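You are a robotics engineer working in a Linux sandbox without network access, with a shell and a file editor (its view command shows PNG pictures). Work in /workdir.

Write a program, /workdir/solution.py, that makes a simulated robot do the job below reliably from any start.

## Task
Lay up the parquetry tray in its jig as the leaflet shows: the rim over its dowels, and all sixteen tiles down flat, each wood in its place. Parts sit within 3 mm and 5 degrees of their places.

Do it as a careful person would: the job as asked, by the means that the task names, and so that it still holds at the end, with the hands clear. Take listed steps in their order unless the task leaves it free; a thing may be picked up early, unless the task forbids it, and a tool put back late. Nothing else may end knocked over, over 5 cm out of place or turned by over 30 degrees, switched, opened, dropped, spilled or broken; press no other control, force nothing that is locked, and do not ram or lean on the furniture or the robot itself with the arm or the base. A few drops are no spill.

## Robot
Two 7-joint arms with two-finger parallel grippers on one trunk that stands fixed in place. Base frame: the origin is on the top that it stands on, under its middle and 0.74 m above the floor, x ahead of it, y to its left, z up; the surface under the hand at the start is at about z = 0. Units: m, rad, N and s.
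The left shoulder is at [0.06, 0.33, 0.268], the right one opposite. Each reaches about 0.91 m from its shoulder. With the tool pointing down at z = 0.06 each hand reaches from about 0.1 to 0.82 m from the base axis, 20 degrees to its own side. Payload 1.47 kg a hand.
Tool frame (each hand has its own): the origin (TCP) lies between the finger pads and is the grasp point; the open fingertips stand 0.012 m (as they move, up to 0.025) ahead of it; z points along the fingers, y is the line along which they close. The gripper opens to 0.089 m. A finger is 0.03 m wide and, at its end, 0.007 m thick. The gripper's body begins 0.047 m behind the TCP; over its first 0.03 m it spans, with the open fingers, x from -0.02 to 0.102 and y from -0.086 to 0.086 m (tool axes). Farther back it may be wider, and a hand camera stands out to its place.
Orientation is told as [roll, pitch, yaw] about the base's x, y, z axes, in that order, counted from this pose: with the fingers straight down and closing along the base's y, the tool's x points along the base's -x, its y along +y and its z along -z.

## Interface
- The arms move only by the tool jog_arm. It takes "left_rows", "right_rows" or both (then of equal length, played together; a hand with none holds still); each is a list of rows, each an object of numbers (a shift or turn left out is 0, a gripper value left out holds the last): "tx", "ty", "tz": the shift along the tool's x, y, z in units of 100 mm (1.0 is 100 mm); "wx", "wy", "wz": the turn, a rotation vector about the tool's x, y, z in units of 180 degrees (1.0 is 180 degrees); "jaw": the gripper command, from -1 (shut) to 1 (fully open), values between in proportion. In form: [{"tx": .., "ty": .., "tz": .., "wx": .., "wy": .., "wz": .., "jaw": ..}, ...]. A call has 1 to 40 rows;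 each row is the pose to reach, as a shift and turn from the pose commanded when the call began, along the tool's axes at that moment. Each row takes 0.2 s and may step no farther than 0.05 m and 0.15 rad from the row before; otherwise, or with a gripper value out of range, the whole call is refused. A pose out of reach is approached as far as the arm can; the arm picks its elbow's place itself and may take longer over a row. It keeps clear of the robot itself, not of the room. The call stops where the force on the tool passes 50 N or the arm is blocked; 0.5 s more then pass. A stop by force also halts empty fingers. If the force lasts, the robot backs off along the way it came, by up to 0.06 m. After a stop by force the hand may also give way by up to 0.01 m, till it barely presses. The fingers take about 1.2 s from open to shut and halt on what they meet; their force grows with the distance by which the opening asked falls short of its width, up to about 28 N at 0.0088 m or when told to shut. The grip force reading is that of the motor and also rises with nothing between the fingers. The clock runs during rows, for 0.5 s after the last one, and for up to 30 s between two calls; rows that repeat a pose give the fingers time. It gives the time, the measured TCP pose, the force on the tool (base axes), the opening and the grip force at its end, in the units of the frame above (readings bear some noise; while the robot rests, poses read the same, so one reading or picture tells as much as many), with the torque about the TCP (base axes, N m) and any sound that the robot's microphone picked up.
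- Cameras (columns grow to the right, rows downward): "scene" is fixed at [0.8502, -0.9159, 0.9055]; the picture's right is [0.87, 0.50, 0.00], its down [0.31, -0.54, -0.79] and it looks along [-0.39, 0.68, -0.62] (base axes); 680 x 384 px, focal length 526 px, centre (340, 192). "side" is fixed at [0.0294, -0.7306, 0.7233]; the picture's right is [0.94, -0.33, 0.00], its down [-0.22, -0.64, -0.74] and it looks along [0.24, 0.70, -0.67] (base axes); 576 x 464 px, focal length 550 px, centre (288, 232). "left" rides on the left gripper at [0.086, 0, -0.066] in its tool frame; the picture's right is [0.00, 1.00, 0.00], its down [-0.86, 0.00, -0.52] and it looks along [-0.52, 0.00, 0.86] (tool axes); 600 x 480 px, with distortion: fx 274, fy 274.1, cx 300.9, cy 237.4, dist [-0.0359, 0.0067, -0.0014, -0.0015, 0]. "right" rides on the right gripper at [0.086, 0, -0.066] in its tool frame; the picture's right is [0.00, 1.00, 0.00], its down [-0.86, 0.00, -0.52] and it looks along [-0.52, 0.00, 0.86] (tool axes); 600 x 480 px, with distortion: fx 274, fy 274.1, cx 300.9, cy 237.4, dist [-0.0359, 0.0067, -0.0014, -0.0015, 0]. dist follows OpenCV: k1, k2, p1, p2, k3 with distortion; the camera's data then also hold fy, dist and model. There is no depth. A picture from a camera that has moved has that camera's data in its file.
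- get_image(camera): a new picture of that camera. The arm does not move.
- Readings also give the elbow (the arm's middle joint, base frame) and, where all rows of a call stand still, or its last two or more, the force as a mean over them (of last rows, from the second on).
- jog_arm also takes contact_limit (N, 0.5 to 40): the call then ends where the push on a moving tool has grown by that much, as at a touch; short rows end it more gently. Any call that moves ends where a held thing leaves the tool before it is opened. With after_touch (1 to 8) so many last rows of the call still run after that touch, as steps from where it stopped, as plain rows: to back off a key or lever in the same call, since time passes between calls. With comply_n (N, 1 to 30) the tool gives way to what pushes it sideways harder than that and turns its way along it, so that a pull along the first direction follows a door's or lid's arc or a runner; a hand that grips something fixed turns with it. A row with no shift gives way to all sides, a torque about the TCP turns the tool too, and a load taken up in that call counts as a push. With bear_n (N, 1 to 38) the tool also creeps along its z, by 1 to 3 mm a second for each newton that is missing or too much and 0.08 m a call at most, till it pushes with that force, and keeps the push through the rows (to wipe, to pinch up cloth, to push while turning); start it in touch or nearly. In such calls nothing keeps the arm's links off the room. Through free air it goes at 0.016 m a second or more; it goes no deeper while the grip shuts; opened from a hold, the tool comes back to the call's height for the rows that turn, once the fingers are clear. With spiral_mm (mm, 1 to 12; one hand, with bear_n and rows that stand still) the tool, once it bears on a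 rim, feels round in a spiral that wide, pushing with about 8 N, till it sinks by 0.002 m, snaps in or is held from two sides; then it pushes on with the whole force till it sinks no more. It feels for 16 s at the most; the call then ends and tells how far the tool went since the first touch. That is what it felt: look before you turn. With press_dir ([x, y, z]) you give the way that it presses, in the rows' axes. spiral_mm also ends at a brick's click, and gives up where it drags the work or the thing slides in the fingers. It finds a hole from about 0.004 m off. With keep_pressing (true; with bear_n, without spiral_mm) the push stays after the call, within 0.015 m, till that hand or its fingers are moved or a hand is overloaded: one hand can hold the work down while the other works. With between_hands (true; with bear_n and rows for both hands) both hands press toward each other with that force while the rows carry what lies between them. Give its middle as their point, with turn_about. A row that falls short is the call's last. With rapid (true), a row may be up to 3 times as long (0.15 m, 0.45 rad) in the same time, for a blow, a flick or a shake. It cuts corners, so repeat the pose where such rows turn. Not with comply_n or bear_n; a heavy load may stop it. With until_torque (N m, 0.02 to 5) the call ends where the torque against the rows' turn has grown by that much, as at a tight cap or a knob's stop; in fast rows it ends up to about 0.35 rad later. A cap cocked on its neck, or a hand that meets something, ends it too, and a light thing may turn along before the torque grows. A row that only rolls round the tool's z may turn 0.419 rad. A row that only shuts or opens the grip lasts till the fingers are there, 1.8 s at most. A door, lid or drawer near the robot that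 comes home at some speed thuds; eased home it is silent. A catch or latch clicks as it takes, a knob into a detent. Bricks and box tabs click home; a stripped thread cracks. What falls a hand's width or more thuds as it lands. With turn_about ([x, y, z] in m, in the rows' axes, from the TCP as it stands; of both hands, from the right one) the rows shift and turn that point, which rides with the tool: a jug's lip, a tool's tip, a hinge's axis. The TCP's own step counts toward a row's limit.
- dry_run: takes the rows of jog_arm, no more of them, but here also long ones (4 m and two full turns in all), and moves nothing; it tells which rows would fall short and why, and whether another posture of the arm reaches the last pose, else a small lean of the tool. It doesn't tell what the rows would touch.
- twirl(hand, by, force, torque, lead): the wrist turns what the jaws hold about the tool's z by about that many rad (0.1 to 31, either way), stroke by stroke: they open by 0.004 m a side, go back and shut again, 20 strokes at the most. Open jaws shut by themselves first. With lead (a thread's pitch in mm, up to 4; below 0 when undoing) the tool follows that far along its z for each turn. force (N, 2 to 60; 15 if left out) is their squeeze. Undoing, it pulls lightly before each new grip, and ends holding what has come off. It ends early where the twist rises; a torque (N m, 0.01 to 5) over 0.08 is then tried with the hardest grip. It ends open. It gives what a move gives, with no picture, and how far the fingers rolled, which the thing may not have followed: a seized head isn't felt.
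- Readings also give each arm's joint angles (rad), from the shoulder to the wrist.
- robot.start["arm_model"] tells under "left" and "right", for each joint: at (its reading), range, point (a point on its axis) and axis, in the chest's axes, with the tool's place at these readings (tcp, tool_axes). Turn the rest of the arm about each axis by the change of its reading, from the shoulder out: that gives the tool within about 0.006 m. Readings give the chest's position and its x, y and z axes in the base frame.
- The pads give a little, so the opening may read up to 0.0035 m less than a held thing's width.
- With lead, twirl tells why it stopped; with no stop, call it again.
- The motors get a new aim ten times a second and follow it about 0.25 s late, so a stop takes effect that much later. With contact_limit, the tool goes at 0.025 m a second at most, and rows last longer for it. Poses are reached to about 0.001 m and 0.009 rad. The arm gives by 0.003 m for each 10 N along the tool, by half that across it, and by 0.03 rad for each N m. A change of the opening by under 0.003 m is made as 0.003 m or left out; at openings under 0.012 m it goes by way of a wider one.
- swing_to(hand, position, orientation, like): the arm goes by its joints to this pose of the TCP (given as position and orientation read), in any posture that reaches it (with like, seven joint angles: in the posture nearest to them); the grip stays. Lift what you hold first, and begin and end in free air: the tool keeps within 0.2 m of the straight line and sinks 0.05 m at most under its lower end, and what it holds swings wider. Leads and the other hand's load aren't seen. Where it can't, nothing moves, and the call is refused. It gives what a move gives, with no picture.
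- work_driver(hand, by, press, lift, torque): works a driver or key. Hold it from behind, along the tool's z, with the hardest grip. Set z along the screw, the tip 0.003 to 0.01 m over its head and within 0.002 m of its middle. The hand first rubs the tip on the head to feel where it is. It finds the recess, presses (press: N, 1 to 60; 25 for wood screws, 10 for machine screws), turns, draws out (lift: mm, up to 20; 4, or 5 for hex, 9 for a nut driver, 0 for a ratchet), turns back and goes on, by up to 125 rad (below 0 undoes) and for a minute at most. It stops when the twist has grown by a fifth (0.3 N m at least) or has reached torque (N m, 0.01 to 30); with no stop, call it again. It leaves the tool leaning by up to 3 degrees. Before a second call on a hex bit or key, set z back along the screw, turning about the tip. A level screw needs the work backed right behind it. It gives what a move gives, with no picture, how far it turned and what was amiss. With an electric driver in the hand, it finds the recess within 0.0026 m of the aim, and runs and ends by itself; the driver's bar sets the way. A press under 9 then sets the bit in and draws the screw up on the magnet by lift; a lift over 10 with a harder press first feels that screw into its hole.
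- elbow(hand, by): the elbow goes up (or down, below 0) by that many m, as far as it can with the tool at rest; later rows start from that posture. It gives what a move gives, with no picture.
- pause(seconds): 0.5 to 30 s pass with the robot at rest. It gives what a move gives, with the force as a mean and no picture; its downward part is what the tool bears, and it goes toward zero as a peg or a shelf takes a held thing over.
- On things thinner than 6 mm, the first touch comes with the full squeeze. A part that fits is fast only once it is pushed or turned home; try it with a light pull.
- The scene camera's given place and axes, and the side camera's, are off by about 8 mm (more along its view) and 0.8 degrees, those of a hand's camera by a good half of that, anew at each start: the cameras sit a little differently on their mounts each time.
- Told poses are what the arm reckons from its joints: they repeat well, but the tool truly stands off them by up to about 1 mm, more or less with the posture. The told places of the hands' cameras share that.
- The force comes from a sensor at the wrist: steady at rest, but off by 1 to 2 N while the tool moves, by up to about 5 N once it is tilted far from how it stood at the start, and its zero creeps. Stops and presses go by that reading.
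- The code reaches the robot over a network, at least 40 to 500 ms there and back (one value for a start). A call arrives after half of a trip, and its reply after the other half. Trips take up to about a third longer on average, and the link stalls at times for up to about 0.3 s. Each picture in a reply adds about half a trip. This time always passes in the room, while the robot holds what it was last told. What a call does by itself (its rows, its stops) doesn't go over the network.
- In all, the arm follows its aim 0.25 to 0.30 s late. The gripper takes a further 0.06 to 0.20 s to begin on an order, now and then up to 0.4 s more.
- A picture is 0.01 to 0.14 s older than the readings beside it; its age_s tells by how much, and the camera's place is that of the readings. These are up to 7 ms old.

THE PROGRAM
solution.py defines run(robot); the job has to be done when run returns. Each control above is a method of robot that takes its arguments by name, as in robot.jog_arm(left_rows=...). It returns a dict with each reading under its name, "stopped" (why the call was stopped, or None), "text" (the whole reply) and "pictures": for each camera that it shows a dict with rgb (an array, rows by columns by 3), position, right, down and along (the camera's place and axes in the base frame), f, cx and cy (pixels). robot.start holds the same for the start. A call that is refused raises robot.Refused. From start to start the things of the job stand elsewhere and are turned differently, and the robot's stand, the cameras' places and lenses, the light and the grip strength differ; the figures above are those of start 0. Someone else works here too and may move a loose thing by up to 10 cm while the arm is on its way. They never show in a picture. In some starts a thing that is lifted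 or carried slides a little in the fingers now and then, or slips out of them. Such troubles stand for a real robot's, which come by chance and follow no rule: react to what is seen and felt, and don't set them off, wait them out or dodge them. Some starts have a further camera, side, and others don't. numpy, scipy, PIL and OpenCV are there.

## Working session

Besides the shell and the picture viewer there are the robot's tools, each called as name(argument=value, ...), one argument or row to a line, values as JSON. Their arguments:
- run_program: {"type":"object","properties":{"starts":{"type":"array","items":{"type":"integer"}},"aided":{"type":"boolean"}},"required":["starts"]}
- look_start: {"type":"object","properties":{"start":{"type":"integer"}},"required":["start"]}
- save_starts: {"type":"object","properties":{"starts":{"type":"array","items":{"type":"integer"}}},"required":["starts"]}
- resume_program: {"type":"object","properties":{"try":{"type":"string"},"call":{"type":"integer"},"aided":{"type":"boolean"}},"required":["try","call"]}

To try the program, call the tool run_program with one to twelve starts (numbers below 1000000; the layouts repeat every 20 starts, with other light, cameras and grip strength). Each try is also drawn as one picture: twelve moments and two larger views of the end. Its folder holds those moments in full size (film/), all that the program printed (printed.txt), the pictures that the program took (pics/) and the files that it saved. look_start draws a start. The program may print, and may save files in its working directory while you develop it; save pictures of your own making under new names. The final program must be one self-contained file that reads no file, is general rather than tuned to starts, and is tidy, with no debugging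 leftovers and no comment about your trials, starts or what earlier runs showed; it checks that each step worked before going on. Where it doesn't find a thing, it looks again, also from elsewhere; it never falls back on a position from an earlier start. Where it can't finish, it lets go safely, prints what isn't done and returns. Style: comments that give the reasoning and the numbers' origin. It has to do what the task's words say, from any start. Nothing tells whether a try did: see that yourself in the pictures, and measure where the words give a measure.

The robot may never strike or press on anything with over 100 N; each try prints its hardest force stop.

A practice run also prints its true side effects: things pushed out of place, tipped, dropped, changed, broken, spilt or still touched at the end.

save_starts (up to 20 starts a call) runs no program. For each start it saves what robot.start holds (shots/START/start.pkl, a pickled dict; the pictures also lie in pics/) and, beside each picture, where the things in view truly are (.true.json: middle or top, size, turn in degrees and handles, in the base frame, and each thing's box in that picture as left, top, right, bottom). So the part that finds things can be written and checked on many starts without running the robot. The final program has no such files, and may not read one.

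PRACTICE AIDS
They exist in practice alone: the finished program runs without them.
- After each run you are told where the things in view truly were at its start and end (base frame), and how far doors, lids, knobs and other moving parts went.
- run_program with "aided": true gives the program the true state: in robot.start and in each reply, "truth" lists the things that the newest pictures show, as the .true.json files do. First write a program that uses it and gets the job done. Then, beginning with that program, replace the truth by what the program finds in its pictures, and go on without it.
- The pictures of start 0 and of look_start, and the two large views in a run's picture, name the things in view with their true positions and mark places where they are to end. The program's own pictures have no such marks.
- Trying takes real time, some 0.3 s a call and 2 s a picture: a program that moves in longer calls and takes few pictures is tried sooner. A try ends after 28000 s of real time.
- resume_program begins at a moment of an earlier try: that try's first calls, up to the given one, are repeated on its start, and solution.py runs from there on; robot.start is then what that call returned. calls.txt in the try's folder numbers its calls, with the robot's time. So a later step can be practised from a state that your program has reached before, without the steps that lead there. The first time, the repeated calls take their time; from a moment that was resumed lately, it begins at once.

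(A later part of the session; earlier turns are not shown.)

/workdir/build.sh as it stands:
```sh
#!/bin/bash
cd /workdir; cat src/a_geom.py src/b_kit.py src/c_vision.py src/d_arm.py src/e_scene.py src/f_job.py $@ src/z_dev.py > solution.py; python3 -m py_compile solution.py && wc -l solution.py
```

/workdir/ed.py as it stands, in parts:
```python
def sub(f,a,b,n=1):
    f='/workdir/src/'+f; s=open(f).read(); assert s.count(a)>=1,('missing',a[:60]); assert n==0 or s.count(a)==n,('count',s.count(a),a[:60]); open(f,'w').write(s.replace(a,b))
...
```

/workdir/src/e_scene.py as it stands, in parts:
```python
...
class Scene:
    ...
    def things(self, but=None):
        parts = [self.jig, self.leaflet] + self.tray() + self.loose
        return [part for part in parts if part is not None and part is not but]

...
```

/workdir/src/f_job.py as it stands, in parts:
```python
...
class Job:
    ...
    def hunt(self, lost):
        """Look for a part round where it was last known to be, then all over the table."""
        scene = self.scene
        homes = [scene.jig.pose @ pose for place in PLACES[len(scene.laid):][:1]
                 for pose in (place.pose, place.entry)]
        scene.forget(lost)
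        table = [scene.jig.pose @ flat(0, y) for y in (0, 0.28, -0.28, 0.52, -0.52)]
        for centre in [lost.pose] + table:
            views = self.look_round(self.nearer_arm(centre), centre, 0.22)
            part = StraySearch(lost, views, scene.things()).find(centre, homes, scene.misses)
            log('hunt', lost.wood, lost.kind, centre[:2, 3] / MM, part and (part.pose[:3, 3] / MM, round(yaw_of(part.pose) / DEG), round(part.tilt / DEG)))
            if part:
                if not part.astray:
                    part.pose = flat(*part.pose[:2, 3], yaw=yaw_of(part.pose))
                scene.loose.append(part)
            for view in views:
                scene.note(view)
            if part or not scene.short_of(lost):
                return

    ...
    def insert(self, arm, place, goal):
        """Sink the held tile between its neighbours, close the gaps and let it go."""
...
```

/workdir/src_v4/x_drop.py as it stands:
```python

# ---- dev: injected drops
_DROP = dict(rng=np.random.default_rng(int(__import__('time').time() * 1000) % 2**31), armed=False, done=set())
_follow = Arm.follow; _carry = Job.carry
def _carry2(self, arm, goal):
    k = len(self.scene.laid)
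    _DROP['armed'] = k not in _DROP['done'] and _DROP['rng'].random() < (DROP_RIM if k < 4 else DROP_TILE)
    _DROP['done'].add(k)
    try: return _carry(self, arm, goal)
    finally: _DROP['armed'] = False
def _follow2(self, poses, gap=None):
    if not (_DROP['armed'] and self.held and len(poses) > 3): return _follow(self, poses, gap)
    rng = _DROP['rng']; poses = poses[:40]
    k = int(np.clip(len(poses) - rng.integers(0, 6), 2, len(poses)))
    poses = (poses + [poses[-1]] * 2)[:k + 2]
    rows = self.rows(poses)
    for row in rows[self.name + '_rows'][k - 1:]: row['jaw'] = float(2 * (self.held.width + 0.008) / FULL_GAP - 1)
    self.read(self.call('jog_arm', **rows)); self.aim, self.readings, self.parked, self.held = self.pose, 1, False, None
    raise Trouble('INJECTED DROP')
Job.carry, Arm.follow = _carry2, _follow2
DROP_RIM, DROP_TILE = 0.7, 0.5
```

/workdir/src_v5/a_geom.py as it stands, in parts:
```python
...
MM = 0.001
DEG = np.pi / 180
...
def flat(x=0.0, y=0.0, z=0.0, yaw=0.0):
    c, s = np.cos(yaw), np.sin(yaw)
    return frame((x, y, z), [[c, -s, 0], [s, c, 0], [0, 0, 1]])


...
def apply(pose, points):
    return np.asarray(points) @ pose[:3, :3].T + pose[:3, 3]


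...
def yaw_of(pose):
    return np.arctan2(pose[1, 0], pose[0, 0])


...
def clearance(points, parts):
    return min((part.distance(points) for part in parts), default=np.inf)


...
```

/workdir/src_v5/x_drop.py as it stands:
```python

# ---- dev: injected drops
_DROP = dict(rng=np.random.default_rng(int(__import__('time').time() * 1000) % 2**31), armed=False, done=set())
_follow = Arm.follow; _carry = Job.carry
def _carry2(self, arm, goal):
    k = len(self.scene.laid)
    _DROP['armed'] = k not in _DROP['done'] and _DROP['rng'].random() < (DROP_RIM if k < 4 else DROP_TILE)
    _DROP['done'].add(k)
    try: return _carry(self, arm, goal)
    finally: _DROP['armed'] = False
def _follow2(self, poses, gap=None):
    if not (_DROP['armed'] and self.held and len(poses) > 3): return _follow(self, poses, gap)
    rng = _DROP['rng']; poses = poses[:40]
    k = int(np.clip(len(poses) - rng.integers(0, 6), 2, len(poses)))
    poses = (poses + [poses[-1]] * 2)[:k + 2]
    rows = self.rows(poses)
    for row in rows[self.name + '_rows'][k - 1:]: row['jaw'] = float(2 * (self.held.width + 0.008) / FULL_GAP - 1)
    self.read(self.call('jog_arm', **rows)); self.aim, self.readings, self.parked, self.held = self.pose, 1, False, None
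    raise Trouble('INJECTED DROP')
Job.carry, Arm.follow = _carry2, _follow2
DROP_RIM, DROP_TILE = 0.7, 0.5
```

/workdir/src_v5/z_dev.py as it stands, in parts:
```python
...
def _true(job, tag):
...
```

View /workdir/runs/022_start302/film.png

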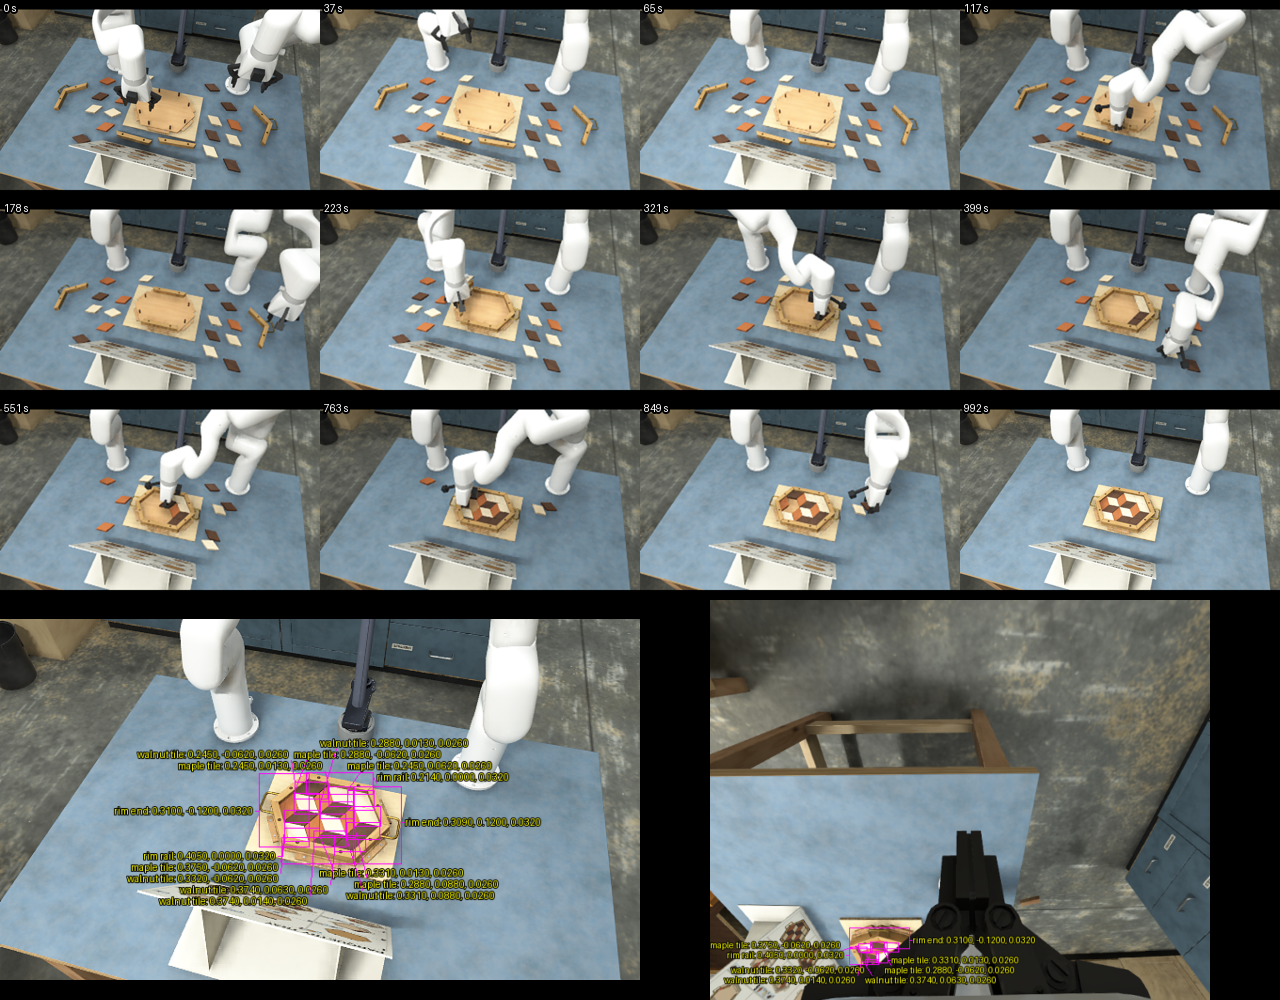

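```bash
cd /workdir && cat lg.sh; ./lg.sh 022 315 36 70 | cut -c1-190; echo; ./lg.sh 022 303 92 118 | cut -c1-190; echo; ./lg.sh 022 202 470 520 | cut -c1-190
```

```text
#!/bin/bash
# lg.sh run start [from-call] [to-call]
grep -v "  look" /workdir/runs/$1_start$2/log.txt | grep -E '^ *[0-9]+ +[0-9.]+ ' | awk -v a=${3:-0} -v b=${4:-99999} '$1>=a && $1<=b' | sed -E 's/ +/ /g; s/\[ /[/g; s/ \]/]/g; s/hand would fall short//; s/\(1 is at the shoulder\)//' | cut -c1-${W:-150} | grep -vE "${X:-^$}"
 42 92.5 PIC 10
 44 97.5 PIC 11
 47 102.8 PIC 12
 47 102.8 starts [np.float64(0.96), np.float64(0.97), np.float64(0.97), np.float64(0.97), np.float64(0.97)]
 47 102.8 calibrated left 0.97 [3.12 4.67 -1.41 -5.05 -1.65 -9.33] [309.99 -0.11] 3.74
 47 102.8 loose cccceemmmmmmrrwwwwww (array([0.55, -0.01]), 1)
 47 102.8 == oak rail at (96, 0) mm in the jig
 49 118.0 PIC 13
 49 118.0 hover left rail [495.15 77.34] True [-1.95 -0.25 0. 0. 0. -0.61] 31.50 0.00
 51 122.7 TROUBLE the hand met something on its way down
 58 140.7 PIC 14
 61 146.1 PIC 15
 63 150.2 PIC 16
 63 150.2 stray [523.71 48.71 -0.34] -94.56 0.73 0.98 0.84 4.23
 63 150.2 stray [523.72 48.71 -0.34] -94.56 0.76 0.98 0.84 4.21
 63 150.2 stray [523.72 48.71 -0.34] -94.56 0.75 0.97 0.84 4.23
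 63 150.2 stray [523.72 48.7 -0.36] -94.56 0.77 0.98 0.84 4.21
 63 150.2 stray [524.84 67.39 25.43] -94.57 178.84 0.63 0.89 1.36
 63 150.2 stray [524.48 63.68 25.35] -94.49 178.77 0.62 0.93 1.78
 63 150.2 stray [524.7 68.02 25.25] -94.51 178.64 0.54 0.89 1.30
 63 150.2 stray [524.81 66.82 25.56] -94.58 178.94 0.62 0.90 1.63
 63 150.2 stray [510.42 53.66 22.42] -93.94 138.59 0.43 0.82 6.27
 63 150.2 stray [540.85 51.83 16.38] 85.59 89.36 0.50 0.99 0.75
 63 150.2 stray [525.86 82.67 25.09] -94.54 178.29 0.72 0.75 0.85
 63 150.2 stray [406.63 -0.45 16.68] 89.82 0.86 0.42 0.66 -2.69
 63 150.2 stray [406.63 -0.45 16.68] 89.82 0.86 0.42 0.66 -2.69
 63 150.2 hunt oak rail [495.15 77.34] (array([523.71, 48.71, -0.34]), -95, 1)
 63 150.2 == oak rail at (96, 0) mm in the jig

 98 186.0 PIC 22
 98 186.0 hover left end [339.09 425.52] True [-0.08 0.06 0. -0. -0. -0.96] 31.60 0.00
 101 191.2 gripped 0.00 [0.1 0. 0.4]
 102 192.6 TROUBLE the fingers did not close on it
 107 204.4 PIC 23
 110 208.8 PIC 24
 113 213.1 PIC 25
 113 213.1 stray [427.74 403.93 0.11] 113.93 0.46 0.93 0.83 44.93
 113 213.1 stray [427.74 403.93 0.11] 113.93 0.47 0.93 0.83 44.93
 113 213.1 stray [427.74 403.93 0.11] 113.94 0.47 0.94 0.83 44.92
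 113 213.1 stray [427.76 403.9 0.06] 113.92 0.41 0.93 0.82 44.94
 113 213.1 stray [310.06 -246.36 19.] -89.98 0.00 0.00 0.30 -0.00
 113 213.1 stray [310.06 -246.36 19.] -89.98 0.00 0.00 0.30 -0.00
 113 213.1 hunt oak end [339.09 425.52] (array([427.74, 403.93, 0.11]), 114, 0)
 113 213.1 == oak end at (0, -146) mm in the jig
 115 222.4 PIC 26
 115 222.4 hover left end [427.98 403.72] True [-0.12 0.18 0. 0. -0. -2.02] 32.00 0.00
 118 227.3 gripped 18.00 [0.5 0.2 0.3]

 470 772.3 pushed True 3.03 [-0.5 0.6 -0.8]
 474 775.9 PIC 85
 474 775.9 tile seen 1.00 [3.18 -0.84] -0.37 cherry
 479 783.3 pushed True 0.02 [0.2 0.9 -0.6]
 483 787.0 PIC 86
 483 787.0 tile seen 0.95 [-1.26 -0.73] -0.89 cherry
 483 787.0 == maple tile at (-22, -62) mm in the jig
 485 791.5 PIC 87
 485 791.5 hover right maple [137.52 -142.45] True [-0.48 1.05 0. 0. -0. -6.65] 57.10 0.00
 487 793.8 TROUBLE the right arm fell short
 495 813.7 PIC 88
 498 818.5 PIC 89
 501 823.0 PIC 90
 501 823.0 stray [136.63 -142.23 -0.04] -55.85 6.80 0.80 1.00 23.69
 501 823.0 stray [136.85 -142.08 0.1] -55.89 5.57 0.83 1.00 23.73
 501 823.0 stray [136.9 -142.05 0.13] 124.09 5.33 0.83 1.00 23.73
 501 823.0 stray [136.65 -142.22 -0.06] -55.87 6.75 0.79 1.00 23.67
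 501 823.0 stray [284.56 -64.16 20.19] 61.83 5.94 0.68 0.10 -2.50
 501 823.0 stray [284.56 -64.16 20.19] 61.83 5.94 0.68 0.10 -2.50
 501 823.0 hunt maple tile [137.52 -142.45] (array([136.85, -142.08, 0.1]), -56, 6)
 501 823.0 == maple tile at (-22, -62) mm in the jig
 501 823.0 detour [370. -240. 0.] 5.00
 507 846.1 PIC 91
 507 846.1 hover right maple [136.31 -142.82] True [-0.47 1.46 0.08 20.52 10.96 0.59] 57.10 5.00
 510 850.5 gripped 43.20 [0.2 -0.1 -0.1]
 512 853.2 STOPPED stopped in row 6 (right hand): the held thing left the tool; the commanded pose is now the measured one
 512 853.2 TROUBLE it slipped out of the fingers
 519 872.5 PIC 92
```

```bash
cd /workdir && cat > /tmp/e.py <<'EOF'
import sys; sys.path.insert(0,'/workdir')
from ed import *
sub('f_job.py',"""                if not part.astray:
                    part.pose = flat(*part.pose[:2, 3], yaw=yaw_of(part.pose))
""","""                # With nothing to lean on it lies flat, though pictures may make it tilt a little.
                alone = clearance(apply(part.pose, part.skin), scene.things()) > 5 * MM
                if not part.astray or (alone and part.tilt < 15 * DEG):
                    part.pose = flat(*part.pose[:2, 3], yaw=yaw_of(part.pose))
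""")
EOF
python3 /tmp/e.py
grep -h " hunt " runs/02[0-2]_start*/log.txt | grep -v None | sed -E 's/.*hunt //; s/\[[^]]*\] \(array//' | awk -F'[][(),]+' '{print}' | python3 -c "
import sys,re
for l in sys.stdin:
    m=re.match(r'(\w+) (\w+) \(\[(.*?)\]\), (-?\d+), (\d+)',l)
    p=[float(x) for x in m[3].split(',')]
    if p[2]>3 or int(m[5])>4: print(m[2],[round(x) for x in p],m[5],end=' | ')
"
cat > src/x_rim.py <<'EOF'

# ---- dev: rim only
DROP_RIM, DROP_TILE = 1.0, 0.0
_lay = Job.lay
def _lay2(self, place, attempt):
    if place.kind == 'tile':
        _true(self, 'rim'); raise SystemExit
    return _lay(self, place, attempt)
Job.lay = _lay2
_run0 = run
def run(robot):
    try: _run0(robot)
    except SystemExit: pass
EOF
./build.sh src/x_drop.py src/x_rim.py
```

```text
rail [430, -13, 33] 94 | rail [260, 5, 19] 0 | tile [302, -10, 22] 14 | tile [362, 102, 45] 1 | tile [394, 137, 13] 10 | tile [257, 16, 19] 4 | tile [303, -4, 20] 4 | tile [368, -62, 35] 23 | tile [391, -172, 8] 12 | tile [365, -48, 33] 20 | rail [419, 5, 23] 4 | rail [196, -2, 30] 90 | rail [213, 0, 17] 1 | end [334, -126, 42] 12 | tile [315, -28, 20] 2 | tile [327, 123, 46] 1 | tile [352, 120, 45] 1 | tile [402, 81, 46] 1 | tile [336, -92, 31] 40 | tile [365, -47, 16] 1 | tile [331, -10, 17] 1 | tile [349, -68, 18] 1 | rail [395, -12, 18] 1 | rail [319, -64, 19] 0 | tile [364, -38, 19] 1 | tile [348, -31, 18] 2 | tile [356, -76, 18] 2 | tile [307, -73, 17] 1 | tile [391, -131, 14] 12 | rail [342, 242, 20] 2 | rail [322, 171, 20] 1 | end [266, 77, 14] 5 | tile [319, 432, 7] 10 | tile [313, 333, 41] 31 | tile [344, 392, 14] 9 | tile [298, 237, 19] 1 | tile [288, 281, 32] 19 | tile [307, 235, 27] 22 | tile [328, 423, 16] 53 | tile [360, 399, 33] 90 | tile [337, 399, 32] 90 | tile [348, 382, 14] 10 | tile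 [349, 76, 9] 14 | tile [321, 228, 34] 2 | tile [222, 130, 45] 1 | rail [284, -43, 19] 0 | end [310, -148, 19] 1 | tile [378, 170, 9] 14 | tile [364, -290, 7] 22 | tile [357, -73, 18] 1 | tile [312, -73, 18] 1 | tile [356, -72, 18] 1 | tile [317, -77, 18] 1 | tile [351, -32, 34] 4 | tile [313, -138, 62] 86 | tile [308, -149, 63] 80 | rail [387, 5, 20] 3 | rail [387, 4, 19] 3 | rail [387, 5, 19] 3 | rail [387, 18, 20] 1 | rail [218, 0, 29] 91 | rail [268, -3, 28] 87 | end [349, 101, 20] 27 | end [422, 66, 69] 58 | end [418, 54, 67] 54 | tile [387, 133, 30] 30 | tile [409, 165, 9] 1 | tile [411, 178, 6] 12 | tile [301, 127, 45] 2 | tile [332, -41, 19] 2 | tile [386, -172, 8] 14 | tile [441, -107, 8] 13 | tile [305, 24, 33] 1 | tile [394, -111, 25] 51 | rail [419, 6, 24] 56 | rail [443, 38, 29] 91 | rail [417, 44, 26] 90 | rail [445, 6, 31] 89 | rail [458, -38, 9] 89 | rail [476, 4, 9] 91 | rail [475, -51, 9] 92 | rail [291, 58, 19] 4 | rail [310, 59, 18] 1 | tile [385, -131, 29] 34 | tile [366, 56, 37] 16 | tile [367, -8, 25] 20 | tile [313, -102, 32] 41 | rail [298, -53, 19] 1 | end [424, -339, 5] 12 | tile [305, -19, 18] 0 | tile [397, 111, 28] 62 | tile [363, 132, 39] 58 | tile [359, 148, 26] 57 | tile [400, -93, 44] 1 | tile [283, -57, 19] 1 | tile [247, -69, 39] 15 | rail [301, 44, 19] 0 | tile [293, -73, 32] 43 | tile [290, -60, 20] 1 | tile [292, -61, 19] 2 | tile [292, -61, 19] 3 | tile [292, -61, 18] 1 | tile [290, -63, 19] 3 | tile [328, 48, 32] 3 | tile [378, -147, 35] 52 | tile [348, -125, 19] 0 | tile [451, 203, 10] 29 | tile [364, 22, 41] 20 | tile [137, -142, 0] 6 | tile [292, 19, 19] 2 | tile [340, 47, 33] 0 | tile [417, 180, 8] 11 | tile [334, 6, 19] 2 | tile [353, -39, 19] 0 | tile [310, -80, 19] 2 | tile [253, 3, 19] 2 | tile [302, -171, 29] 26 | tile [377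, -208, 5] 12 | tile [287, -97, 34] 47 | tile [288, -62, 18] 2 | tile [333, -62, 23] 3 | 2106 solution.py
```

```bash
cd /workdir && cat > /tmp/e.py <<'EOF'
import sys; sys.path.insert(0,'/workdir')
from ed import *
sub('f_job.py',"""                if not part.astray or (alone and part.tilt < 15 * DEG):
""","""                if not part.astray or (alone and part.tilt < 15 * DEG and part.pose[2, 3] < 5 * MM):
""")
EOF
python3 /tmp/e.py; awk 'length>100 && $0 !~ /log\(/ {print FILENAME": "FNR": "$0}' src/[a-f]_*.py; ./build.sh src/x_drop.py src/x_rim.py; tail -75 solution.py | head -20
```

```text
2106 solution.py
Job.carry, Arm.follow = _carry2, _follow2
DROP_RIM, DROP_TILE = 0.7, 0.5

# ---- dev: rim only
DROP_RIM, DROP_TILE = 1.0, 0.0
_lay = Job.lay
def _lay2(self, place, attempt):
    if place.kind == 'tile':
        _true(self, 'rim'); raise SystemExit
    return _lay(self, place, attempt)
Job.lay = _lay2
_run0 = run
def run(robot):
    try: _run0(robot)
    except SystemExit: pass


# ---- dev shim
import pickle, time, traceback, os
VERBOSE = True
```

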